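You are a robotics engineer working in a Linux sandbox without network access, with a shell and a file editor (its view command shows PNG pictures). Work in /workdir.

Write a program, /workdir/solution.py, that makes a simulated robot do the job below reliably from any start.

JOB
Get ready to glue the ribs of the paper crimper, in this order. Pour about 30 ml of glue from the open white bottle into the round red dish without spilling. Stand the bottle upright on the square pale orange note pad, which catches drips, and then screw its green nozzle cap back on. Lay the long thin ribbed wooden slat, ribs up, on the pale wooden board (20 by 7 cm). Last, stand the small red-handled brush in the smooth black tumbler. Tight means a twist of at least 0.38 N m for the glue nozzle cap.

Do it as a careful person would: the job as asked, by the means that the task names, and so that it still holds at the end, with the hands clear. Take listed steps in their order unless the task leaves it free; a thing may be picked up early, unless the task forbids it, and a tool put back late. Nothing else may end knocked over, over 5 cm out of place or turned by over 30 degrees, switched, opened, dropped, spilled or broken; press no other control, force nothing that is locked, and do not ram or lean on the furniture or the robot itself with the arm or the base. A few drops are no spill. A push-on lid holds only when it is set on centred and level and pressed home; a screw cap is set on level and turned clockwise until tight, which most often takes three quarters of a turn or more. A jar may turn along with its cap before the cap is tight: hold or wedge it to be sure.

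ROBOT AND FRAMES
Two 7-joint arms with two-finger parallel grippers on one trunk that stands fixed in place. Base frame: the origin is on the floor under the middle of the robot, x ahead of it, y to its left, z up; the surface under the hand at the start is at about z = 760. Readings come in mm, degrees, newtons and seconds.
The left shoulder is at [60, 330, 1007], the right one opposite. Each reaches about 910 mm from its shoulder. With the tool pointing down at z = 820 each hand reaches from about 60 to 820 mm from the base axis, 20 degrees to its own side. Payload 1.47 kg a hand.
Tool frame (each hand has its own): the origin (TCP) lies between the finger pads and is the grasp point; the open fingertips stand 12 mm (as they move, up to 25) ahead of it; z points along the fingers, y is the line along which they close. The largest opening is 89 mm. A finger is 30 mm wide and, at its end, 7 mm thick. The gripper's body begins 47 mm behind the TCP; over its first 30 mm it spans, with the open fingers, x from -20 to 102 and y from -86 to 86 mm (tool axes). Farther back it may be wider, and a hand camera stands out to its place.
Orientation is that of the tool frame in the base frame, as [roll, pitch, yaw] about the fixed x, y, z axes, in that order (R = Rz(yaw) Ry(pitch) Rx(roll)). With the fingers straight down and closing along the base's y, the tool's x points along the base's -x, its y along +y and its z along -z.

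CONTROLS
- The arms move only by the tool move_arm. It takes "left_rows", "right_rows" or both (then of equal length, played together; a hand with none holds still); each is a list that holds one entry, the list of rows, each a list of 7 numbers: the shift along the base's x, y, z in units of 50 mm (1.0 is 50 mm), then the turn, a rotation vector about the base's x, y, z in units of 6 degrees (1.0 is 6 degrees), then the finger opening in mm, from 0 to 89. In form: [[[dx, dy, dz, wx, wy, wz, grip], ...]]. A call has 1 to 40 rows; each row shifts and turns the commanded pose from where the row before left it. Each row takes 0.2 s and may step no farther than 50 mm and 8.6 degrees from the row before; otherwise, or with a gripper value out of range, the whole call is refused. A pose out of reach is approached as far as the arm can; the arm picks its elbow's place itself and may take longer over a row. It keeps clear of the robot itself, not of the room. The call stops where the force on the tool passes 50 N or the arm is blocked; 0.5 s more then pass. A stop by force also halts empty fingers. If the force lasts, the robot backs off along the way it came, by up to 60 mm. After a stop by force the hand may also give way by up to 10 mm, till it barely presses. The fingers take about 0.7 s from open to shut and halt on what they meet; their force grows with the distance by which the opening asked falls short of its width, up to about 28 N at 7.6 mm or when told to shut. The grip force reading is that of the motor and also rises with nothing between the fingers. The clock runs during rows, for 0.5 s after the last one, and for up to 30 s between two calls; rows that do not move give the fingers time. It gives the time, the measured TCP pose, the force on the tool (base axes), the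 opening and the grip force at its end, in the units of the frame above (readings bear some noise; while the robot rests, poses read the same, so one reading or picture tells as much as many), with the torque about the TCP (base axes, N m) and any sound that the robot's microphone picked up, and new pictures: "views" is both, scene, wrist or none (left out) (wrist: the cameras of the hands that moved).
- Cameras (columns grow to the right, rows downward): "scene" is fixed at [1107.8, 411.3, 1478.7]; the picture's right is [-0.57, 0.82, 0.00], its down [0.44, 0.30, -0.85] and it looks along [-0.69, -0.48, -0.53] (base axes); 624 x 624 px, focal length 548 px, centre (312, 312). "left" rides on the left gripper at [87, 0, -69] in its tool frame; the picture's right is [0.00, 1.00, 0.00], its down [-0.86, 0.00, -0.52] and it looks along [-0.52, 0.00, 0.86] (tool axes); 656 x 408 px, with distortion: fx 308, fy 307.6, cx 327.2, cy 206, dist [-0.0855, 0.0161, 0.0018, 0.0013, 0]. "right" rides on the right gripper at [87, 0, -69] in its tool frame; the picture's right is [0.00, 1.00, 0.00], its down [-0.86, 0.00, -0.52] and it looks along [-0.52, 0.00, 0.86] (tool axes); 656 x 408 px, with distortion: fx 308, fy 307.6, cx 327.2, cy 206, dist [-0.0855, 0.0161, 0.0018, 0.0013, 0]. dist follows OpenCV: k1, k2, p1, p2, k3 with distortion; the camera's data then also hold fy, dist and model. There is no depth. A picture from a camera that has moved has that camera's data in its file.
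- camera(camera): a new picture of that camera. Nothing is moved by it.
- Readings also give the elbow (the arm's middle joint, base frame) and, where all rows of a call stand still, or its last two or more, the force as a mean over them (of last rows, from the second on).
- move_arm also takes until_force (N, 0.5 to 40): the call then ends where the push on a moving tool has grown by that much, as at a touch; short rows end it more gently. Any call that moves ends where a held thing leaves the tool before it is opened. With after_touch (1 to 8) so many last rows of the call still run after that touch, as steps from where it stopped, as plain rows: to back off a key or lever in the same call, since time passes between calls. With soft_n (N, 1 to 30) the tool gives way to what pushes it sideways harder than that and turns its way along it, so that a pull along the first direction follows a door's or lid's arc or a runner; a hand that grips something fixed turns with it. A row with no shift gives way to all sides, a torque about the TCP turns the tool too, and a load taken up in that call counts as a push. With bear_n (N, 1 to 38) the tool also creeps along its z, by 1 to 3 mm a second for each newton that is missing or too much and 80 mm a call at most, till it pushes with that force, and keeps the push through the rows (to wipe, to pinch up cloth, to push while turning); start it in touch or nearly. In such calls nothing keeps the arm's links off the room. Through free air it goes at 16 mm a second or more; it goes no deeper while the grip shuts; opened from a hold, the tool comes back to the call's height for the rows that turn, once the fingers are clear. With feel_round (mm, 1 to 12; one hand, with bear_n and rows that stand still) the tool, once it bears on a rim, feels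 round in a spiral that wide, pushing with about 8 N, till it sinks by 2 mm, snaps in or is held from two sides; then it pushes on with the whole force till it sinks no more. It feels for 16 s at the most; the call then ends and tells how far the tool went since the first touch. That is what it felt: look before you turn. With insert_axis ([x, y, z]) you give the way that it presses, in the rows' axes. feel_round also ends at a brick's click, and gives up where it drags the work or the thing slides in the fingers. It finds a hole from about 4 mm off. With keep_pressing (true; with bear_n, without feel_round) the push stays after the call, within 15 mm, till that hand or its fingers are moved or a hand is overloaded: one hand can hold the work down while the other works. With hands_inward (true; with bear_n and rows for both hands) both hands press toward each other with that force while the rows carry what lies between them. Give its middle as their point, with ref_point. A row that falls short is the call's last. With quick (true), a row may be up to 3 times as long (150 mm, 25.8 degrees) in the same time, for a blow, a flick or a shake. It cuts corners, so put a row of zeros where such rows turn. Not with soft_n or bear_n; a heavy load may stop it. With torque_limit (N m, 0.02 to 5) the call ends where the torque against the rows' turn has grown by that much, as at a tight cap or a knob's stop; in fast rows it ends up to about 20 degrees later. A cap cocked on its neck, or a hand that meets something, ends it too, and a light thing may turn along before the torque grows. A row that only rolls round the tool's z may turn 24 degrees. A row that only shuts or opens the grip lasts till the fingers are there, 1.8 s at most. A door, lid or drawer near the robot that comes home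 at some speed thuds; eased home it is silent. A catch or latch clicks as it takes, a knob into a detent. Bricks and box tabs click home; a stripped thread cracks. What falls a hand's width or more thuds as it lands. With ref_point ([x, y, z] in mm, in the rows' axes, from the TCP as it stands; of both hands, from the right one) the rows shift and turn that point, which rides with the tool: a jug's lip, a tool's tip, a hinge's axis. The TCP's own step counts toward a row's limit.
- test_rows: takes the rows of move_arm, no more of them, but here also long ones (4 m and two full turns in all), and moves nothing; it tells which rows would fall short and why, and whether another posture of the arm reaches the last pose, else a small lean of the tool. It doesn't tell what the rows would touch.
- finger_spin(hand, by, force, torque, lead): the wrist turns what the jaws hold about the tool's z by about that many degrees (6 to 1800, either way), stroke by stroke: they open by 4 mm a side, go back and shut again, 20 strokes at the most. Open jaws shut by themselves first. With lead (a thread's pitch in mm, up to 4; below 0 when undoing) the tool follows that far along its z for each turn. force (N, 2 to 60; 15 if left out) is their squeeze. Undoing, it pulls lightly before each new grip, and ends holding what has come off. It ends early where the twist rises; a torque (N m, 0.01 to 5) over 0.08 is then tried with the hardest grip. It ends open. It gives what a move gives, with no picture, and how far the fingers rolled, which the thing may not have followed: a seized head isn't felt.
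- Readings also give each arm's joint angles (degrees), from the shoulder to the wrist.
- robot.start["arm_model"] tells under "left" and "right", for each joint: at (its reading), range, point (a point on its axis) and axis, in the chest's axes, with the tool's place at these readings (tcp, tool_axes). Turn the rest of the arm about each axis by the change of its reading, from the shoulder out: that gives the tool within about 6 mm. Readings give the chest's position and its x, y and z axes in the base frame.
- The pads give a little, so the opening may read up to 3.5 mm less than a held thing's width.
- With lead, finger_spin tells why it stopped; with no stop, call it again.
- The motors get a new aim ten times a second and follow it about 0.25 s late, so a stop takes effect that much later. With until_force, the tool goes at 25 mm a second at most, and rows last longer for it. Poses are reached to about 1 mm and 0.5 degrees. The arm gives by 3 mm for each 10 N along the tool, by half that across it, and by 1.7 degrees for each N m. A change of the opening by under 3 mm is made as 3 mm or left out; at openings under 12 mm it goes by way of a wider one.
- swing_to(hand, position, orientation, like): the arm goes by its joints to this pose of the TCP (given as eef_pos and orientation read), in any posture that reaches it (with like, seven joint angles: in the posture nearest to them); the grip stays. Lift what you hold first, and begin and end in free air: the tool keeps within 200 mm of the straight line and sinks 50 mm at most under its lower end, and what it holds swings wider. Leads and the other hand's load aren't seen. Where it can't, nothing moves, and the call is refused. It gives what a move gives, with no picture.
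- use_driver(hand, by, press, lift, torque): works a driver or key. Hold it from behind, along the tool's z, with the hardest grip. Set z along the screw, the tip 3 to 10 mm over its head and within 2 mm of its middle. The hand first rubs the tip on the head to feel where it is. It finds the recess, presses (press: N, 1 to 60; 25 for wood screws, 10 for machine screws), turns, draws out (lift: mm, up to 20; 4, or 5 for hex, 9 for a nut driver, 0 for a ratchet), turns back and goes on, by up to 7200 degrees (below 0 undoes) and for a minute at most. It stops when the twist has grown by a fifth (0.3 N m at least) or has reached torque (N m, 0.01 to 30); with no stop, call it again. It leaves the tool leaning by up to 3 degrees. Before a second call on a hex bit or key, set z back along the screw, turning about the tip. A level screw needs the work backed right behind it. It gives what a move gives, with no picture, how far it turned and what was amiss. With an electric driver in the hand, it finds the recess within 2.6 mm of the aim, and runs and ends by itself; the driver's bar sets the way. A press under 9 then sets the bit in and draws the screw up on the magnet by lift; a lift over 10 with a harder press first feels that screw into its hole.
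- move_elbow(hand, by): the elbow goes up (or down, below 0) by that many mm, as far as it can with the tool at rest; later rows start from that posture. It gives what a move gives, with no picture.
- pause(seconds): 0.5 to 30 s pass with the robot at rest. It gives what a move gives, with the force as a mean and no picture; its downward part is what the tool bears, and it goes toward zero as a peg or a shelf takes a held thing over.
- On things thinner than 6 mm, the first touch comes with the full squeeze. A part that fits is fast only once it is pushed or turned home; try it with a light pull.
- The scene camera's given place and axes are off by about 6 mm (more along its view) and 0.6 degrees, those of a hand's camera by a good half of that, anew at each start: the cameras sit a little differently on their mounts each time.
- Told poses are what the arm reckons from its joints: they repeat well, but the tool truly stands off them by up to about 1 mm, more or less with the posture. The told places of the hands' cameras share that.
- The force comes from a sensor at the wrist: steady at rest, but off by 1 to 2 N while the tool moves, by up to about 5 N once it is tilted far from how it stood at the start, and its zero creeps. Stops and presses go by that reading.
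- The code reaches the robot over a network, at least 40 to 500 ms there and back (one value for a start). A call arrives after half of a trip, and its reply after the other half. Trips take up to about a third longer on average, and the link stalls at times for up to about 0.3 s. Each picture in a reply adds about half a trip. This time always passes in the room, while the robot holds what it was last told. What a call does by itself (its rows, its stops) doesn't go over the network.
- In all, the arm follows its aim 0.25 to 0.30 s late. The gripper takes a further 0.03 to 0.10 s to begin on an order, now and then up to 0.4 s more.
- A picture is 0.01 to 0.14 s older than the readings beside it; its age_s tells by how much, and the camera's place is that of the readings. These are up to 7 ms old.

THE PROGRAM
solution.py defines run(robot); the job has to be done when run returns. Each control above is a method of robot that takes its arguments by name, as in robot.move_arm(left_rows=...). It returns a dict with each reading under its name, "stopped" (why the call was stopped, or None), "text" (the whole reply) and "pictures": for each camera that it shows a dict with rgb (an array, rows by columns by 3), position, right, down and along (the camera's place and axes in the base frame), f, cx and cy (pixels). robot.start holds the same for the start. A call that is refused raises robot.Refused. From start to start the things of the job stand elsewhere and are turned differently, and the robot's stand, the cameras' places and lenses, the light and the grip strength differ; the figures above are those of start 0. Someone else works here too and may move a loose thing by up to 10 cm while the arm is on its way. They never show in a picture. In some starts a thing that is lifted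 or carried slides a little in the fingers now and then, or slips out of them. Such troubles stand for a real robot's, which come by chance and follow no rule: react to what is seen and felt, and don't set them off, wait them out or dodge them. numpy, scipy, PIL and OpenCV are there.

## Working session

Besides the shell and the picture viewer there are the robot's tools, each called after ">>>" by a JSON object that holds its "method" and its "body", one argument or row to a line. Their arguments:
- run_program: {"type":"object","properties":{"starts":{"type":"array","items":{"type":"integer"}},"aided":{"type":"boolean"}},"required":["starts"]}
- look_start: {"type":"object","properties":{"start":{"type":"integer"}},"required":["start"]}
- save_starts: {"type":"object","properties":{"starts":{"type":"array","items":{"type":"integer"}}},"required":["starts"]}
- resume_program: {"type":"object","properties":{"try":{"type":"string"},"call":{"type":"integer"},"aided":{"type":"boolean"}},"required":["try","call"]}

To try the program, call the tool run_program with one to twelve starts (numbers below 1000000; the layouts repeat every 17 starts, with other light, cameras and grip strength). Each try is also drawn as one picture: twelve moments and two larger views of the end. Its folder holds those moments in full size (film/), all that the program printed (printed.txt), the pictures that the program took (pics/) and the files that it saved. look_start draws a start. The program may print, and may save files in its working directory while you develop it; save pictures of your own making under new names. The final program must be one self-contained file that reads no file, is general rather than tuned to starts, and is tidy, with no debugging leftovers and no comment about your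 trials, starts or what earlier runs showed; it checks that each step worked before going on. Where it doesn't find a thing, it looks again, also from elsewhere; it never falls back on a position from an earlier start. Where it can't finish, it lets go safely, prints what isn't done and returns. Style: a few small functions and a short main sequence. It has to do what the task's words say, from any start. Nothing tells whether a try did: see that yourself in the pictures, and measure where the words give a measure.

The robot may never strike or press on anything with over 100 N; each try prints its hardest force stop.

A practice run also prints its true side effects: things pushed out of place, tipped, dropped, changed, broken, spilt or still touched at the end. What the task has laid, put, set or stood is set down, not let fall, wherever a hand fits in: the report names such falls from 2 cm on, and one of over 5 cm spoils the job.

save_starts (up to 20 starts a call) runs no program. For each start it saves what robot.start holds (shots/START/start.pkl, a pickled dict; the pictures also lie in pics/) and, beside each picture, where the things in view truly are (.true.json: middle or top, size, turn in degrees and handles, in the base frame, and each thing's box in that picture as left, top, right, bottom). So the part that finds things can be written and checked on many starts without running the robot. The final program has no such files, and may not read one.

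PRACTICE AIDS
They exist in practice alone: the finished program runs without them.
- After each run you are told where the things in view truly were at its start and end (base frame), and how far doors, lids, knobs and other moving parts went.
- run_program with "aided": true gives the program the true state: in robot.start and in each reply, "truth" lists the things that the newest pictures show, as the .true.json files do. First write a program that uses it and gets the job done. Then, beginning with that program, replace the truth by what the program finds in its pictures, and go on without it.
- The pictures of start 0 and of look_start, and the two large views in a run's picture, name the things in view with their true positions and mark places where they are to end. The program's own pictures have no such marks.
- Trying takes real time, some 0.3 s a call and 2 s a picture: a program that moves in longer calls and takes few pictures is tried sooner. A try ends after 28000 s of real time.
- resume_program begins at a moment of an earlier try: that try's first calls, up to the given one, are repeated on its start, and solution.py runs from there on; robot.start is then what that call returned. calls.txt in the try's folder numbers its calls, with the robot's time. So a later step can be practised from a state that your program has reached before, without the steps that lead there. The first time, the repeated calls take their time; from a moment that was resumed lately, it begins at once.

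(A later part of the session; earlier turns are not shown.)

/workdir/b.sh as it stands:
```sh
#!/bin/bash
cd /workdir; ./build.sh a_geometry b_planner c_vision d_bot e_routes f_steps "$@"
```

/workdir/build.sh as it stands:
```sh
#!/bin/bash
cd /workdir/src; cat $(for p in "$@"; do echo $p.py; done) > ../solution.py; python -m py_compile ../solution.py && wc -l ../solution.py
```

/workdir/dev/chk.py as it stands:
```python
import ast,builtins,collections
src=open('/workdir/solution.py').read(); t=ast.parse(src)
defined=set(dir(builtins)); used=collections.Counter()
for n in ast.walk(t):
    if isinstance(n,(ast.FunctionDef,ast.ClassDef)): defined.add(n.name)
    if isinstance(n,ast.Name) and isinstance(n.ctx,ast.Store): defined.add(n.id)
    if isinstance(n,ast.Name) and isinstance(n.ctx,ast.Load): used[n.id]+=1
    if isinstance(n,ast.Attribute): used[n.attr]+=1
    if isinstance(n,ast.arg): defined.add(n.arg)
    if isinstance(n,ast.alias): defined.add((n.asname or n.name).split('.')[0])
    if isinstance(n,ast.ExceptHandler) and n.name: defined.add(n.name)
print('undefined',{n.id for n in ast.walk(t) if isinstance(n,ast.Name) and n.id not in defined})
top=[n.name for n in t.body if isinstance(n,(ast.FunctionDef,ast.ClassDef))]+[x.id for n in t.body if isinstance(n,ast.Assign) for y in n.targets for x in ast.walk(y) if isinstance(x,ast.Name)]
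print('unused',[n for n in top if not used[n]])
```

```bash
cd /workdir && ./b.sh && python dev/chk.py; wc -l solution.py; cat solution.py | head -420
```

```text
1362 ../solution.py
undefined set()
unused ['run']
1362 solution.py
"""Gets ready to glue the crimper's ribs: pours glue, caps the bottle, lays out the slat, stands up the brush.

Lengths are in mm and angles in degrees. A thing's frame has its origin under its middle, x along it and z up.
"""
from collections import namedtuple
from contextlib import suppress

import cv2
import numpy as np
from scipy import ndimage
from scipy.spatial.transform import Rotation

TABLE = 760.0
HOVER = TABLE + 250
HANDS = ("left", "right")
OPEN = 89.0
AHEAD, LEFT, UP = np.eye(3)
RANDOM = np.random.default_rng(0)


class Trouble(Exception):
    """A step did not go as planned and has to be begun again."""


def require(condition, complaint):
    if not condition:
        raise Trouble(complaint)


# ---------------------------------------------------------------- geometry

def column(value):
    return np.asarray(value, float)[..., None]


def length(vector):
    return np.linalg.norm(vector, axis=-1)


def level(heading):
    """The horizontal unit vector with this heading."""
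    angle = np.radians(heading)
    return np.stack([np.cos(angle), np.sin(angle), 0 * angle], -1)


def bearing(vector):
    return np.degrees(np.arctan2(vector[..., 1], vector[..., 0]))


def wrap(angle, period=360):
    return (angle + period / 2) % period - period / 2


def upright(yaw):
    return np.stack([level(yaw), level(yaw + 90), 0 * level(yaw) + UP], -1)


def attitude(heading, pitch):
    """Tool axes that point along heading, pitched down, and close horizontally; the camera is above or ahead."""
    ahead, angle = level(heading), column(np.radians(pitch))
    z = np.cos(angle) * ahead - np.sin(angle) * UP
    x = np.sin(angle) * ahead + np.cos(angle) * UP
    return np.stack([x, np.cross(z, x), z], -1)


def turned(axes, vector):
    return np.einsum("...ij,...j->...i", axes, vector)


def turn_between(first, second):
    return Rotation.from_matrix(second @ np.swapaxes(first, -1, -2)).as_rotvec(degrees=True)


def turn_matrix(vector):
    return Rotation.from_rotvec(vector, degrees=True).as_matrix()


class Pose(namedtuple("Pose", "position axes")):
    """A place and the axes there, or many of them at once. outer @ inner takes a pose out of the frame of outer."""

    def __matmul__(self, inner):
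        return Pose(self.position + turned(self.axes, inner.position), self.axes @ inner.axes)

    def inverse(self):
        axes = np.swapaxes(self.axes, -1, -2)
        return Pose(-turned(axes, self.position), axes)

    def place(self, points):
        return self.position[..., None, :] + points @ np.swapaxes(self.axes, -1, -2)

    def raised(self, height):
        return Pose(self.position + column(height) * UP, self.axes)

    def at(self, z):
        return self.raised(z - self.position[..., 2])

    def back(self, distance):
        return Pose(self.position - distance * self.axes[..., 2], self.axes)

    def facing(self, yaw):
        return Pose(self.position, upright(yaw))

    @property
    def yaw(self):
        return bearing(self.axes[..., 1]) - 90

    @property
    def heading(self):
        """Of a tool: the heading of its attitude."""
        return self.yaw + 180


# ---------------------------------------------------------------- arm model and planning

FINGER_BALLS = [(0, 4, 8, 14), (0, 6, -16, 15)]
LINK_BALLS = [(0, 22, -45, 15), (0, 26, -70, 16)]
BODY_BALLS = [(0, 27, -68, 24), (0, -27, -68, 24), (0, 18, -105, 35), (0, -18, -105, 35), (0, 0, -145, 48),
              (-38, 0, -90, 20), (-38, 0, -108, 20), (93, 0, -79, 21), (72, 0, -112, 16), (55, 0, -140, 16),
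              (0, 0, -190, 43), (0, 0, -228, 42), (0, 0, -265, 42)]
FINGERS = 2 * len(FINGER_BALLS)
CAP_BALLS = np.array([(0, 0, 15, 16)])
SLAT_BALLS = np.linspace((-135, 0, 2, 11), (135, 0, 2, 11), 10)
LOAD_BALLS = {"bottle": np.array([(0, 0, 26, 29), (0, 0, 66, 29), (0, 0, 111, 16)]), "slat": SLAT_BALLS, "upturned slat": SLAT_BALLS,
              "cap": CAP_BALLS, "fallen cap": CAP_BALLS, "brush": np.linspace((-78, 0, 5, 10), (72, 0, 5, 10), 6)}
POSTS = {"bottle": [(29, 90), (15, 158)], "cap": [(15, 46)], "fallen cap": [(20, 33)], "dish": [(45, 46)], "tumbler": [(37, 125)]}
TRUNK = [(-50, 0, 50, 2000), (60, 330, 70, 1050), (60, -330, 70, 1050)]
STRETCH = 647

Route = namedtuple("Route", "take carry leave grasp dislike", defaults=([], [], None, 0))
Route.__doc__ = "Tool poses before, with and after a load, the tool's pose in the load's frame, and an extra cost."
Plan = namedtuple("Plan", "cost hand choice first last planner")


def other_hand(hand):
    return HANDS[hand == "left"]


def tool_balls(opening):
    """Spheres (x, y, z, radius) that cover the gripper, in the tool frame; the fingers come first."""
    jaws = [(x, side * (y + opening / 2), z, r) for x, y, z, r in FINGER_BALLS + LINK_BALLS for side in (1, -1)]
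    return np.array(jaws + BODY_BALLS)


class Arm:
    """The kinematics of one arm, for many sets of joint angles at once."""

    def __init__(self, start, hand):
        model, chest = start["arm_model"][hand], np.array(start["chest position"])
        self.sign = 1 if hand == "left" else -1
        self.zero, self.limits = np.array(model["at"]), np.array(model["range"])
        self.points, self.axes = np.array(model["point"]) + chest, np.array(model["axis"])
        self.tcp, self.tool = np.array(model["tcp"]) + chest, np.array(model["tool_axes"]).T

    def forward(self, joints):
        """The tool's pose, and a point and the direction of each joint's axis."""
        turn, shift, points, axes = np.tile(np.eye(3), (len(joints), 1, 1)), 0, [], []
        for angle, point, axis in zip((joints - self.zero).T, self.points, self.axes):
            points.append(turn @ point + shift)
            axes.append(turn @ axis)
            turn = turn @ turn_matrix(column(angle) * axis / length(axis))
            shift = points[-1] - turn @ point
        return Pose(turn @ self.tcp + shift, turn @ self.tool), np.stack(points, 1), np.stack(axes, 1)

    def follow(self, joints, goal, steps):
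        """Moves the joints to a pose with the least motion, as the robot does; gives them and the miss."""
        for _ in range(steps):
            tool, points, hinges = self.forward(joints)
            miss = np.hstack([goal.position - tool.position, 150 * np.cross(tool.axes, goal.axes, axis=1).sum(2)])
            rates = np.concatenate([np.cross(hinges, tool.position[:, None] - points), 300 * hinges], 2)
            pull = np.linalg.solve(rates.transpose(0, 2, 1) @ rates + 20 * np.eye(6), miss[..., None])
            step = np.degrees(rates @ pull)[..., 0]
            joints = joints + step / np.maximum(1, abs(step).max(1, keepdims=True) / 40)
        return joints, length(miss) + 1000 * (np.einsum("nij,nij->n", tool.axes, goal.axes) < 2)

    def hull(self, joints, opening):
        """Centres and radii of spheres that cover the gripper and the arm, and the stretch of the arm."""
        tool, points, hinges = self.forward(joints)
        shoulder, elbow, wrist = points[:, 1], points[:, 3], points[:, 5]
        upper, knee, fore, side = (self.sign * hinges[:, i] for i in (2, 3, 4, 5))
        links = [(wrist, 48), (wrist + 65 * side, 46), (wrist + 65 * side + 60 * fore, 42),
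                 (wrist + 40 * side + 120 * fore, 45), (wrist + 180 * fore, 46), (wrist + 240 * fore, 48),
                 (wrist + 300 * fore, 52), (elbow, 55), (elbow + 65 * knee, 50), (shoulder - 200 * upper, 58),
                 (shoulder - 120 * upper, 62)]
        balls = tool_balls(opening)
        centres = np.concatenate([tool.place(balls[:, :3]), np.stack([centre for centre, _ in links], 1)], 1)
        return centres, np.r_[balls[:, 3], [radius for _, radius in links]], length(wrist - shoulder)


def post_gap(centres, posts):
    """The distance of points from upright cylinders (x, y, radius, top)."""
    gap = np.full(centres.shape[:-1], 999.0)
    for x, y, radius, top in posts:
        out, over = np.hypot(centres[..., 0] - x, centres[..., 1] - y) - radius, centres[..., 2] - top
        gap = np.minimum(gap, np.hypot(out.clip(0), over.clip(0)) + np.maximum(out, over).clip(None, 0))
    return gap


def ball_gap(centres, radii, others, other_radii):
    squares = (centres ** 2).sum(-1)[..., None] + (others ** 2).sum(-1)[..., None, :]
    apart = np.sqrt((squares - 2 * centres @ np.swapaxes(others, -1, -2)).clip(0))
    return (apart - radii[:, None] - other_radii).min((-1, -2))


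def lack(margin, wanted):
    """A cost that is 0 with the wanted margin and 1 with none."""
    return (1 - margin / wanted).clip(0) ** 2


class Planner:
    """Searches for the posture and the free choices with which an arm can follow a route and keep clear."""

    def __init__(self, bot, hand, opening=OPEN, handled=None, into=None, room=40, beside=None):
        self.hand, self.arm, self.now, self.opening, self.clutter = hand, bot.arms[hand], bot.joints(hand), opening, bot.clutter
        self.other, self.room, self.load = bot.hull(other_hand(hand), beside), room, LOAD_BALLS.get(handled)
        self.posts = bot.posts(name for name in POSTS if name not in (handled, into))
        self.touched = bot.posts([into])

    def strain(self, joints, load=None):
        """How badly postures lack room: 0 is ample, from 10 on something touches."""
        centres, radii, stretch = self.arm.hull(joints, self.opening)
        body, body_radii, tool = centres[:, FINGERS:], radii[FINGERS:], slice(0, len(radii) - 11)
        solid = (post_gap(centres, self.posts) - radii).min(1)
        solid = np.minimum(solid, (post_gap(centres[:, :-4], TRUNK) - radii[:-4]).min(1) - 10)
        solid = np.minimum(solid, (body[..., 2] - body_radii).min(1) - TABLE)
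        solid = np.minimum(solid, ball_gap(centres[:, tool], radii[tool], centres[:, -6:], radii[-6:]))
        loose = (self.clutter(centres) - radii).min(1)
        if load is not None:
            solid = np.minimum(solid, (post_gap(load, self.posts) - self.load[:, 3]).min(1))
            loose = np.minimum(loose, (self.clutter(load) - self.load[:, 3]).min(1))
        near = (post_gap(body, self.touched) - body_radii).min(1) + 8
        spare = np.minimum(joints - self.arm.limits[:, 0], self.arm.limits[:, 1] - joints).min(1)
        hard = (lack(solid, 30) + lack(near, 15) + lack(ball_gap(centres, radii, *self.other), self.room)
                + lack(spare - 3, 15) + lack(STRETCH - stretch, 25))
        return 10 * hard + np.minimum(4 * lack(loose, 25), 8 - loose.clip(None, 0) / 50)

    def swing(self, joints, goal):
        """The cost of swinging to a pose in the postures nearest to these, and the joints there."""
        joints, miss = self.arm.follow(joints, goal, 22)
        joints = wrap(joints - self.arm.limits.mean(1)) + self.arm.limits.mean(1)
        cost = np.where(miss < 1, self.strain(joints), 99)
        for share in np.linspace(0.15, 0.85, 6):
            alive = cost < 10
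            between = self.now + share * (joints[alive] - self.now)
            cost[alive] = np.maximum(cost[alive], self.strain(between).clip(0, 20) / 4)
        return cost, joints

    def play(self, route, joints, swing):
        """The cost of each variant of a route, and the joints at its beginning and end."""
        def spread(pose):
            return Pose(np.broadcast_to(pose.position, (len(joints), 3)), np.broadcast_to(pose.axes, (len(joints), 3, 3)))

        poses = [spread(pose) for pose in route.take + route.carry + route.leave]
        cost, first = self.swing(joints, poses[0]) if swing else (np.zeros(len(joints)), joints)
        joints, here = first.copy(), self.arm.forward(first)[0]
        for leg, goal in enumerate(poses):
            shift, turn = goal.position - here.position, turn_between(here.axes, goal.axes)
            steps = 0 if swing and not leg else int(max(length(shift).max() / 70, length(turn).max() / 15)) + 1
            for share in np.linspace(0, 1, steps + 1)[1:]:
                i = np.flatnonzero(cost < 10)
                if not len(i):
                    break
                tool = Pose(here.position + share * shift, turn_matrix(share * turn) @ here.axes)
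                after, miss = self.arm.follow(joints[i], Pose(tool.position[i], tool.axes[i]), 3)
                loaded = 0 <= leg - len(route.take) < len(route.carry)
                load = (tool @ route.grasp.inverse()).place(self.load[:, :3])[i] if loaded else None
                haste = abs(after - joints[i]).max(1) / (8 + (length(shift[i]) / 5 + length(turn[i])) / steps)
                cost[i] = np.maximum(cost[i], self.strain(after, load) + (miss / 2) ** 2 + 3 * (haste - 1).clip(0) ** 2)
                joints[i] = after
            here = goal
        return np.where(cost < 10, cost + abs(first - self.now).sum(1) / 1000 + route.dislike, np.inf), first, joints

    def search(self, route, options, swing, count):
        """Tries choices at random, then varies the best of them; gives those that work, the best first."""
        choice = {name: RANDOM.choice(values, count) for name, values in options.items()}
        seeds = RANDOM.uniform(*self.arm.limits.T, (count, 7)) * [0.7, 0.5, 0.7, 1, 1, 1, 1]
        seeds[:count // 8 if swing else count] = self.now
        found = []
        for _ in range(3 if swing else 1):
            cost, first, last = self.play(route(**choice), seeds, swing)
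            found += [Plan(cost[i], self.hand, {name: values[i] for name, values in choice.items()}, first[i], last[i], self)
                      for i in np.argsort(cost)[:12] if cost[i] < np.inf]
            found.sort(key=lambda plan: plan.cost)
            if found and found[0].cost < 0.6:
                break
            if found:
                count, parents = 300, [found[i] for i in RANDOM.integers(min(len(found), 12), size=300)]
                seeds = np.array([parent.first for parent in parents]) + RANDOM.normal(0, 12, (count, 7))
            choice = {name: RANDOM.choice(values, count) for name, values in options.items()}
            for name in choice if found else ():
                choice[name] = np.where(RANDOM.random(count) < 0.3, choice[name], [parent.choice[name] for parent in parents])
        return found

# ---------------------------------------------------------------- seeing

FEATURES = ("green", "red", "black", "white", "orange", "pale", "brown")
MARGIN = 30
AREA = ((210, 830), (-470, 470))


def ramp(value, start, end):
    return ((value - start) / (end - start)).clip(0, 1)


def tones(rgb, blur):
    """Brightness, redness and blueness on a log scale, so that their contrasts do not depend on the light."""
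    r, g, b = cv2.split(np.log(cv2.GaussianBlur(rgb, (0, 0), blur) + 12))
    return (r + g + b) / 3, r - g, b - g


def features(rgb, blur):
    """For each of the FEATURES a picture in which 1 is a clear contrast, and one of where the colour fits."""
    light, red, blue = tones(rgb, blur)
    return [(2.5 * ramp(red, 0.1, -0.4) * ramp(blue, 0.1, -0.1) * ramp(light, 2.9, 3.2), 1),
            (2.5 * ramp(red, 0.15, 0.7), 1),
            (3 * ramp(light, 5.0, 3.2) * ramp(abs(red), 0.5, 0.25), 1),
            (3 * blue + 2 * light - 8 * red, ramp(blue, -0.75, -0.55) * ramp(abs(red), 0.32, 0.22) * ramp(light, 4.2, 4.6)),
            (7 * (light + blue), ramp(abs(red - 0.26), 0.16, 0.1) * ramp(abs(blue + 0.42), 0.25, 0.15) * ramp(light, 4.2, 4.6)),
            (7 * (light + blue), ramp(abs(red - 0.11), 0.14, 0.1) * ramp(abs(blue + 0.45), 0.25, 0.15) * ramp(light, 4.2, 4.6)),
            (12 * red - 3 * light, ramp(abs(red - 0.22), 0.17, 0.1) * ramp(abs(blue + 0.58), 0.3, 0.18) * ramp(light, 4.2, 4.5))]


def fingertip(opening):
    return 25.5 - 13.5 * (opening / OPEN) ** 2.5


class View:
    """An undistorted picture and its camera. What the fingers hide, and all beyond the frame, reads as NaN."""

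    def __init__(self, picture, position, tool=None, opening=OPEN):
        height, width = picture["rgb"].shape[:2]
        lens = np.array([[picture["f"], 0, picture["cx"]], [0, picture.get("fy", picture["f"]), picture["cy"]], [0, 0, 1]])
        wider = lens + [[0, 0, MARGIN], [0, 0, MARGIN], [0, 0, 0]]
        maps = cv2.initUndistortRectifyMap(lens, np.array(picture.get("dist", [0.0] * 5)), None, wider,
                                           (width + 2 * MARGIN, height + 2 * MARGIN), cv2.CV_32FC1)
        self.rgb = cv2.remap(picture["rgb"].astype(np.float32), *maps, cv2.INTER_LINEAR, borderMode=cv2.BORDER_REPLICATE)
        self.position, self.focal = np.array(position), picture["f"]
        self.matrix = wider @ np.array([picture[axis] for axis in ("right", "down", "along")])
        hidden = ((maps[0] < 0) | (maps[0] > width - 1) | (maps[1] < 0) | (maps[1] > height - 1)).astype(np.uint8)
        for side in (1, -1) if tool else ():
            tip = fingertip(opening) + 1
            corners = np.array([(x, side * (opening / 2 + y), tip + z) for x in (-16, 16)
                                for y, z in ((0, 0), (9, 0), (0, -70), (17, -33), (60, -80))])
            outline = self.project(tool.place(corners))
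            cv2.fillConvexPoly(hidden, cv2.convexHull(outline.astype(np.int32)), 1)
        hidden[[0, -1]] = 1
        self.veil, self.stacks = np.where(hidden, np.nan, 0).astype(np.float32), {}

    def project(self, points):
        rays = (points - self.position) @ self.matrix.T
        return (rays[..., :2] / rays[..., 2:].clip(1e-3)).clip(-5000, 5000).astype(np.float32)

    def read(self, image, points):
        """What an image of this view shows at the points (rows by columns by 3)."""
        return cv2.remap(image + self.veil, self.project(points), None, cv2.INTER_LINEAR, borderValue=np.nan)

    def contrasts(self, model, positions, axes, spread):
        """For each pose and edge of a model, from -1 to 1, how clearly the edge shows; NaN where it is hidden."""
        blur = 0.7 if spread < 2.5 else 1.8
        if blur not in self.stacks:
            layers = [(image + self.veil, np.uint8(255 * fits + 0 * image)) for image, fits in features(self.rgb, blur)]
            self.stacks[blur] = [np.vstack(images) for images in zip(*layers)]
        eyes = turned(np.swapaxes(axes, -1, -2), self.position - positions)
        front, back = (eyes @ normal.T > (model.point * normal).sum(1) for normal in (model.front, model.back))
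        shown = np.flatnonzero((front != back).any(0))
        if not len(shown):
            return np.zeros((len(positions), 0))
        part, rows = Model(*(field[shown] for field in model)), len(self.veil)
        cameras = np.concatenate([self.matrix @ axes, ((positions - self.position) @ self.matrix.T)[..., None]], 2)

        def read(stack, offset):
            points = np.c_[part.point + column(offset) * part.outward, np.ones(len(shown))].astype(np.float32)
            u, v, depth = (cameras[:, i].astype(np.float32) @ points.T for i in range(3))
            depth = depth.clip(1e-3)
            v = (v / depth).clip(0, rows - 1) + np.float32(part.feature * rows)
            return cv2.remap(self.stacks[blur][stack], (u / depth).clip(-2, 5000), v, cv2.INTER_LINEAR, borderValue=np.nan)

        inward, outward = np.minimum(part.room, spread + 1.2 * length(eyes).mean() / self.focal).T
        contrast = np.tanh(read(0, -inward) - read(0, outward))
        return np.where((front != back)[:, shown], np.minimum(contrast, np.float32(1.2 / 255) * read(1, -inward) - 0.2), np.nan)


# ---------------------------------------------------------------- models

Model = namedtuple("Model", "point outward front back room feature")
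Model.__doc__ = """Points on edges. One shows where just one of its two faces (front, back: their normals) is
turned to the camera. Its feature is then higher inside than outside, within the room that it has on either side."""


def edges(feature, point, outward, front=UP, back=0 * UP, room=(9, 9)):
    point = np.reshape(point, (-1, 3)).astype(float)
    vectors = [np.broadcast_to(vector, point.shape) for vector in (outward, front, back)]
    return Model(point, *vectors, np.tile(room, (len(point), 1)), np.full(len(point), FEATURES.index(feature)))


def join(*models):
    return Model(*(np.concatenate(parts) for parts in zip(*models)))


def carried(model, pose):
    return Model(pose.place(model.point), *(turned(pose.axes, vectors) for vectors in model[1:4]), *model[4:])


def line(feature, start, end, count, outward, **how):
    return edges(feature, np.linspace(start, end, count), outward, **how)


def oval(reach, z, count=24, offset=0):
    """Points round an ellipse with these half axes, and its normals."""
    around = level((np.arange(count) + offset) * 360 / count)
    a, b = np.broadcast_to(reach, 2)
    normals = around * [b, a, 0]
    return around * [a, b, 0] + z * UP, normals / column(length(normals))


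def box(a, b, z):
    """Points round a rectangle with these half sides, and its normals."""
    sides = [(level(turn), level(turn + 90), *((a, b) if turn % 180 == 0 else (b, a))) for turn in (0, 90, 180, 270)]
    places = [(far * normal + along * across + z * UP, normal) for normal, across, far, half in sides
              for along in np.linspace(3 - half, half - 3, int(half / 12) + 7)]
    return tuple(np.array(places).transpose(1, 0, 2))
```

```bash
cd /workdir && sed -n 420,760p solution.py
```

```text
    return tuple(np.array(places).transpose(1, 0, 2))


def crease(feature, section, below, above, **how):
    """The outline where two faces meet all round; below and above are the elevations of their normals."""
    points, normals = section
    front, back = (np.cos(angle) * normals + np.sin(angle) * UP for angle in np.radians([below, above]))
    return edges(feature, points, normals, front, back, **how)


def flanks(feature, reaches, heights, **how):
    """The outline at the sides of a round body whose half axes change evenly between two heights."""
    parts = []
    for share in np.linspace(0.2, 0.8, 2 + int(np.ptp(heights) / 30)):
        reach, z = (np.multiply(pair[0], 1 - share) + np.multiply(pair[1], share) for pair in (reaches, heights))
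        slope = (np.mean(reaches[0]) - np.mean(reaches[1])) / np.ptp(heights)
        parts.append(edges(feature, *oval(reach, z), *(oval(reach, z, offset=half)[1] + slope * UP for half in (-0.5, 0.5)), **how))
    return join(*parts)


def drum(feature, radius, low, high, **how):
    return join(crease(feature, oval(radius, low), -90, 0, **how), crease(feature, oval(radius, high), 0, 90, **how),
                flanks(feature, (radius, radius), (low, high), **how))


def mirrored(feature, start, end, count, outward=(0, 1, 0), **how):
    """A straight edge and its mirror image at the other side of y = 0."""
    return join(*(line(feature, flip * start, flip * end, count, flip * outward, **how) for flip in np.array([[1, 1, 1], [1, -1, 1]])))


def border(feature, section, outward):
    """The near half of a line round a body, at which its colour ends."""
    return edges(feature, section[0], outward, section[1] - 0.3 * UP, room=(6, 9))


def hoop(feature, outer, inner, low, high):
    """A flat ring round a neck that hides its far part."""
    points, normals = oval(outer, (low + high) / 2)
    how = {"front": normals + UP, "room": ((outer - inner) / 2, 9)}
    rise = (high - low) / 2 * UP
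    return join(edges(feature, points - rise / 2, normals - 0.3 * UP, **how), edges(feature, points * [inner / outer, inner / outer, 1] + rise / 2, 0.3 * UP - normals, **how))


BODY = (29, 20)
NECK_TOP, CAP_SEAT, SKIRT = 126, 115, 16.6
RING = hoop("green", 15.2, 11.5, 108, 110.5)
MODELS = {
    "bottle": join(RING, border("green", oval(BODY, 54), -UP), border("green", oval(BODY, 69), UP),
                   crease("white", oval(BODY, 2), -90, 0), crease("white", oval(BODY, 77), 0, 20),
                   flanks("white", (BODY, BODY), (0, 53)), flanks("white", (BODY, (17.5, 12)), (74, 106))),
    "cap": join(drum("green", 14.5, 0, 15.5), flanks("green", (4.3, 1.3), (26, 46), room=(2, 9)), border("green", oval(1.3, 46, 6), UP)),
    "dish": join(crease("red", oval(42, 1), -90, 0), flanks("red", (41, 45.5), (0, 46)), edges("white", *oval(42.5, 46.5)),
                 edges("red", *oval(45.5, 46), room=(1.5, 9))),
    "pad": edges("orange", *box(38, 38, 10)),
    "tumbler": join(crease("black", oval(36.3, 125, 36), 0, 90), flanks("black", (34, 36.3), (50, 125))),
    "board": edges("pale", *box(100, 30, 12)),
    "slat": join(mirrored("brown", (-120, 7.8, 4), (120, 7.8, 4), 16, room=(1.5, 9)),
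                 mirrored("brown", (-112, 1.5, 4), (112, 1.5, 4), 8, room=(1.5, 1.7)),
                 mirrored("brown", (-105, 4.8, 4), (105, 4.8, 4), 10, (0, -1, 0), room=(1.5, 1.7)),
                 *(line("brown", (end * 124, -6.3, 4), (end * 124, 6.3, 4), 3, (end, 0, 0)) for end in (1, -1))),
    "upturned slat": edges("pale", *box(146, 10, 5)),
    "brush": join(mirrored("red", (-78, 2.9, 4), (-40, 4.8, 5), 4, room=(3, 9)), mirrored("red", (-28, 5, 5), (28, 4.3, 5), 5, room=(3, 9)),
                  *(line("red", (x, -1.5, 6), (x, 1.5, 6), 3, (np.sign(x), 0, 0)) for x in (-82, 33)),
                  *(line("white", (x, -4, 8), (x, 4, 8), 3, (np.sign(x - 47), 0, 0)) for x in (33, 61))),
}
MODELS["brush"] = join(MODELS["brush"], carried(MODELS["brush"], Pose(10 * UP, turn_matrix(180 * AHEAD))))
MODELS["fallen cap"] = carried(MODELS["cap"], Pose(SKIRT * UP, turn_matrix(114 * LEFT)) @ Pose(-7.75 * UP, np.eye(3)))
CAPPED = join(MODELS["bottle"], carried(MODELS["cap"], Pose(CAP_SEAT * UP, np.eye(3))))
YAWS = {"bottle": (180, 45), "fallen cap": (360, 30), "pad": (90, 10), "board": (180, 6), "slat": (180, 4), "upturned slat": (180, 4), "brush": (360, 8)}
RIM = join(edges("white", *oval(42.5, 46.5, 72), room=(1.5, 1.5)), edges("red", *oval(45.5, 46, 72), room=(1.2, 9)))
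FINGER_MODEL = join(*(mirrored("black", start, end, 8, outward, front=[1, 0, 0], room=(2, 9)) for start, end, outward in (
    ((15, 45.5, 9.7), (15, 50.5, 9.7), (0.7, 0, 0.7)), ((12.5, 44.4, 9.7), (-11.5, 44.4, 9.7), (0, -0.7, 0.7)),
    ((-14.6, 44.4, 7), (-14.6, 44.4, -17), (-0.7, -0.7, 0)), ((15, 51.4, 8), (15, 51.4, -5), (0.7, 0.7, 0)))))


# ---------------------------------------------------------------- fitting

Fit = namedtuple("Fit", "pose score count")
DOUBT = 20


def match(views, model, positions, axes, spread):
    """How well a model shows at each of these poses (1 is perfect, 0 not at all), and by how many points."""
    total, count = np.zeros(len(positions)), np.zeros(len(positions))
    for view in views:
        off_centre = abs(view.project(positions) - np.divide(view.veil.shape[::-1], 2))
        near = np.flatnonzero((off_centre < (450, 320)).all(1) | (len(positions) < 999))
        for i in np.array_split(near, len(near) // 2000 + 1) if len(near) else ():
            contrasts = view.contrasts(model, positions[i], axes[i], spread)
            total[i] += np.nansum(contrasts, 1)
            count[i] += np.isfinite(contrasts).sum(1)
    return total / (count + DOUBT), count


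def refine(views, model, pose, reach, rounds=9, count=160):
    """The best pose near this one; reach is how far to look, in shifts along and turns about the model's axes."""
    def poses(steps):
        return pose @ Pose(steps[:, :3], turn_matrix(steps[:, 3:]))

    reach, cloud = np.array(reach, float), RANDOM.normal(0, 0.5, (5 * count, 6))
    for spread in np.geomspace(np.clip(reach[:3].max() / 2, 1, 4), 0.3, rounds):
        score = match(views, model, *poses(cloud * reach), spread)[0] - 0.01 * (cloud ** 2).sum(1)
        best = cloud[np.argsort(-score)[:12]]
        cloud = best[RANDOM.integers(6, size=count)] + RANDOM.normal(0, 0.2, (count, 12)) @ (best - best.mean(0))
        cloud += RANDOM.normal(0, 0.01, cloud.shape)
    positions, axes = poses(best[:5].mean(0, keepdims=True) * reach)
    return Fit(Pose(positions[0], axes[0]), *(value[0] for value in match(views, model, positions, axes, 0.8)))


def likelier(narrow, wide):
    """Of two fits, the one from the wider search only if it is clearly better."""
    return wide if wide.score > narrow.score + 0.06 else narrow


def polish(views, model, pose, turn):
    """Cameras disagree by a few mm, so each view gets a fit of its own, and these are pooled."""
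    fits = [refine([view], model, pose, (4, 4, 0, 0, 0, turn), 6) for view in views]
    evidence = np.array([fit.score * (fit.count + DOUBT) for fit in fits])
    weights, count = evidence.clip(0.01) ** 2, sum(fit.count for fit in fits)
    position = np.average([fit.pose.position for fit in fits], 0, weights)
    axes = Rotation.from_matrix([fit.pose.axes for fit in fits]).mean(weights).as_matrix()
    return Fit(Pose(position, axes), evidence.sum() / (count + DOUBT), count)


def find(views, name, area=AREA, z=TABLE):
    """The best fit of a thing that stands or lies in its usual way within an area."""
    model, (period, step) = MODELS[name], YAWS.get(name, (0, 0))
    bold = Model(*(field[model.room[:, 1] > 4] for field in model))
    grids = np.meshgrid(np.arange(*area[0], 7.0), np.arange(*area[1], 7.0), [z], np.arange(0, period, step) if step else [0])
    guesses = np.stack(grids, -1).reshape(-1, 4)
    for part, spread, keep in ((Model(*(field[::3] for field in bold)), 4, 6000), (bold, 4, 1000), (model, 2, 1000)):
        guesses = guesses + RANDOM.uniform(-0.5, 0.5, guesses.shape) * [7, 7, 0, step]
        score = match(views, part, guesses[:, :3], upright(guesses[:, 3]), spread)[0]
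        best = guesses[np.argsort(-score)[:min(keep, len(score) // 10)]]
        guesses = np.repeat(best, 8, 0)
    fits = []
    while len(best) and len(fits) < 4:
        fit = refine(views, model, Pose(best[0, :3], upright(best[0, 3])), (np.ptp(model.point[:, 0]) / 8 + 4, 8, 0, 0, 0, step))
        fits.append(polish(views, model, fit.pose, step / 3) if len(views) > 1 else fit)
        same = (abs((best[:, :3] - fit.pose.position) @ fit.pose.axes) < model.point.max(0) + 5).all(1)
        best = best[1:][~(same & (level(best[:, 3]) @ fit.pose.axes[:, 0] > 0.9 if period > 180 else same))[1:]]
    return max(fits, key=lambda fit: fit.score)


DISH_RADIUS, DISH_FLOOR, PUDDLE_DEPTH = 38.0, 9.3, 5.0


def glue_amount(view, dish):
    """The ml of glue in the dish, by its bright edge, which first spreads over the floor and then climbs the wall."""
    way = np.arange(6, DISH_RADIUS + 16, 0.2)
    radius, depth = np.minimum(way, DISH_RADIUS), PUDDLE_DEPTH + (way - DISH_RADIUS).clip(0)
    around = level(bearing(dish.position - view.position) + np.r_[-50:-13, 14:51])
    shore = dish.position + column(DISH_FLOOR + depth) * UP + radius[:, None] * around[:, None]
    light = view.read(tones(view.rgb, 0.7)[0], shore)
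    drop = np.nan_to_num(light[:, :-10] - light[:, 10:])
    edge, strength = np.argmax(drop, 1) + 5, drop.max(1)
    return np.median(np.where(strength > 0.18, np.pi * radius[edge] ** 2 * depth[edge] / 1000, 0))


# ---------------------------------------------------------------- other things on the table

CELL, CORNER, CELLS = 7.0, np.array([120.0, -700.0, TABLE]), (120, 200, 30)


def clutter_distance(views, posts):
    """A function that gives the distance of points from things that stand up from the table, save the posts.

    A place is taken if no view sees bare table through it, and two see something where another sees table."""
    places = CORNER + CELL * np.stack(np.indices(CELLS), -1)
    strange = []
    for view in views:
        light, red, blue = tones(view.rgb, 1.2)
        wood, glare = (abs(red - 0.16) < 0.19) & (blue < -0.2) & (light > 4.0), (light > 5.35) & (abs(red) < 0.15)
        strange.append(np.float32(~wood & ~glare))
    bare = ndimage.binary_erosion(np.any([view.read(image, places[:, :, 0]) == 0 for view, image in zip(views, strange)], 0))
    taken = np.zeros(CELLS, bool)
    for k in range(3, 22):
        seen = np.array([view.read(image, places[:, :, k]) for view, image in zip(views, strange)])
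        grounds = [view.position + (places[:, :, k] - view.position) / (1 - k * CELL / (view.position[2] - TABLE)) for view in views]
        behind = np.array([ndimage.map_coordinates(bare, ((ground - CORNER) / CELL)[..., :2].transpose(2, 0, 1), order=0) for ground in grounds])
        possible = ~(seen < 0.5).any(0) & (seen > 0.5).any(0) & (post_gap(places[:, :, 0], posts) > 25)
        sure = ndimage.binary_opening(possible & (((seen > 0.5) & behind).sum(0) >= 2), np.ones((2, 2)))
        taken[:, :, :k + 1] |= ndimage.binary_dilation(sure, np.ones((3, 3)), 16, possible)[..., None]
    field = CELL * (ndimage.distance_transform_edt(~taken) - 0.5) if taken.any() else np.full(CELLS, 999.0)
    return lambda points: ndimage.map_coordinates(field, np.moveaxis((points - CORNER) / CELL, -1, 0), order=1, cval=999.0)


# ---------------------------------------------------------------- driving the robot

Held = namedtuple("Held", "hand grasp")


class Things(dict):
    def __missing__(self, name):
        raise Trouble(f"the {name} was not found")


class Bot:
    """The robot with its newest readings, and what it knows of the things and of the job."""

    def __init__(self, robot):
        self.robot, self.reading = robot, dict(robot.start)
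        self.arms = {hand: Arm(robot.start, hand) for hand in HANDS}
        self.grip, self.mounts = {hand: OPEN for hand in HANDS}, {hand: [] for hand in HANDS}
        self.things, self.held, self.placed, self.views = Things(), {}, set(), []
        self.glue, self.cap_turn, self.tight = 0.0, 0.0, False
        self.clutter = lambda points: np.full(points.shape[:-1], 999.0)

    def call(self, control, **arguments):
        try:
            self.reading.update(getattr(self.robot, control)(**arguments))
        except self.robot.Refused as refusal:
            raise Trouble(f"{control} was refused: {refusal}") from refusal
        require(not self.lost(), f"the {' and the '.join(self.lost())} slipped out of the fingers")

    def lost(self):
        return [name for name, held in self.held.items() if self.width(held.hand) < 8]

    def pose(self, hand):
        axes = Rotation.from_euler("xyz", self.reading[hand + "_orientation"], degrees=True).as_matrix()
        return Pose(np.array(self.reading[hand + "_eef_pos"], float), axes)

    def joints(self, hand):
        return np.array(self.reading[hand + "_joint angles"], float)

    def width(self, hand):
        return self.reading[hand + "_width"]

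    def load(self, hand):
        return next((name for name, held in self.held.items() if held.hand == hand), None)

    def where(self, name):
        if name not in self.held:
            return self.things[name]
        return self.pose(self.held[name].hand) @ self.held[name].grasp.inverse()

    def posts(self, names):
        standing = [(self.things[name].position, POSTS[name]) for name in names if name in self.things and name not in self.held]
        return [(x, y, radius, z + height) for (x, y, z), posts in standing for radius, height in posts if z < TABLE + 50]

    def hull(self, hand, joints=None):
        """Centres and radii of spheres that cover an arm and its load, or only the arm at other joint angles."""
        joints, name = (self.joints(hand), self.load(hand)) if joints is None else (joints, None)
        (centres,), radii, _ = self.arms[hand].hull(joints[None], self.width(hand))
        if name is None:
            return centres, radii
        return np.r_[centres, self.where(name).place(LOAD_BALLS[name][:, :3])], np.r_[radii, LOAD_BALLS[name][:, 3]]

    def is_at(self, hand, goal, slack):
        miss = goal.inverse() @ self.pose(hand)
        return length(miss.position) < slack and length(turn_between(np.eye(3), miss.axes)) < slack / 2

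    def play(self, hand, poses, step=40, turn=8, **options):
        """Moves along straight legs through these poses; tells why it was stopped, if it was."""
        rows = []
        for start, end in zip([self.pose(hand), *poses], poses):
            shift, spin = end.position - start.position, turn_between(start.axes, end.axes)
            count = int(max(length(shift) / step, length(spin) / turn)) + 1
            rows += [[*(shift / count / 50).tolist(), *(spin / count / 6).tolist(), float(self.grip[hand])]] * count
        for first in range(0, len(rows), 40):
            self.call("move_arm", **{hand + "_rows": [rows[first:first + 40]]}, **options)
            if self.reading["stopped"]:
                return self.reading["stopped"]
        return ""

    def move(self, hand, *poses, **pace):
        """Moves through free air. Rows count from the last aim, which a press leaves off, so a miss is made up once."""
        stop = self.play(hand, poses, **pace)
        if not (stop or self.is_at(hand, poses[-1], 3)) and length(self.reading[hand + "_contact_force"]) < 8:
            stop = self.play(hand, poses[-1:], **pace)
        require(self.is_at(hand, poses[-1], 8), f"the {hand} hand did not arrive {stop}".strip())

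    def jaws(self, hand, opening):
        self.grip[hand] = opening
        self.call("move_arm", **{hand + "_rows": [[[0, 0, 0, 0, 0, 0, float(opening)]]]})

    def view(self, hand):
        """A new picture. The first ones also tell, by the open fingers in them, where the camera truly sits."""
        self.call("camera", camera=hand)
        picture, tool = self.reading["pictures"][hand], self.pose(hand)
        if len(self.mounts[hand]) < 3:
            told = View(picture, picture["position"])
            fingers = refine([told], FINGER_MODEL, tool, (6, 6, 6, 0, 0, 0), 12).pose
            self.mounts[hand].append((told.position - fingers.position) @ tool.axes)
        position = tool.position + tool.axes @ np.median(self.mounts[hand], 0)
        return View(picture, position) if self.load(hand) else View(picture, position, tool, self.width(hand))

    def plans(self, hands, route, options, swing=True, count=600, **how):
        """The ways to follow a route with one of these hands, the best first."""
        found = [plan for hand in hands for plan in Planner(self, hand, **how).search(route, options, swing, count)]
        require(found, "no way was found that is in reach and clear")
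        return sorted(found, key=lambda plan: plan.cost)

    def begin(self, route, plans):
        """Swings to the beginning of a route, by one plan after another till the arm's posture allows the rest."""
        for _ in range(6):
            require(plans, "the arm has no posture for the way")
            plan, way = plans[0], route(**plans[0].choice)
            angles = Rotation.from_matrix(way.take[0].axes).as_euler("xyz", degrees=True)
            with suppress(Trouble):
                self.call("swing_to", hand=plan.hand, position=way.take[0].position.tolist(), orientation=angles.tolist(),
                          like=plan.first.tolist())
                joints = self.joints(plan.hand)
                as_planned = abs(joints - plan.first).max() < 8
                if self.is_at(plan.hand, way.take[0], 12) and (as_planned or plan.planner.play(way, joints[None], False)[0] < np.inf):
                    return plan
            plans = [other for other in plans if abs(other.first - plan.first).max() > 20]
        raise Trouble("the arm cannot swing there")

    def swing(self, hands, route, options, **how):
        return self.begin(route, self.plans(hands, route, options, **how))


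# ---------------------------------------------------------------- routes
# Each gives a function from free choices (numbers, or arrays of them) to a Route, and the values of those choices.

HEADINGS = np.arange(-180, 180, 10)
CAMERA = Pose(np.array([87.0, 0, -69]), turn_matrix(-31 * LEFT))
BOTTLE_HEIGHTS, BOTTLE_REACH = [0, 72, 108, 109, 126], [29, 29, 13, 15, 11.5]
PAD_TOP, BOARD_TOP, TUMBLER_FLOOR, BRUSH_END = 10, 12, 5, 82.5
SAFE_TILT = 55
APPROACH, RETREAT = 100, 60


def approach(pose, back=APPROACH):
    """The poses that lead from high above, and then along the fingers, to a grasp."""
    before = pose.back(back)
    return [Pose(before.position.clip((0, -999, HOVER), (620, 999, 9999)), pose.axes), before, pose]


def hold_of(bot, name, grasp):
    """Where a thing is, and the tool's pose in its frame: this one, unless it is held already."""
    return bot.where(name), bot.held[name].grasp if name in bot.held else grasp


def transfer(bot, name, grasp, height, path, dislike):
    """Takes a thing unless it is held, lifts it, carries it along a path and leaves it at the end."""
    source, grasp = hold_of(bot, name, grasp)
    carry = [pose @ grasp for pose in [source.at(bot.things[name].position[2] + height)] + path]
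    return Route([] if name in bot.held else approach(source @ grasp), carry, approach(carry[-1], RETREAT)[1::-1], grasp, dislike)
```

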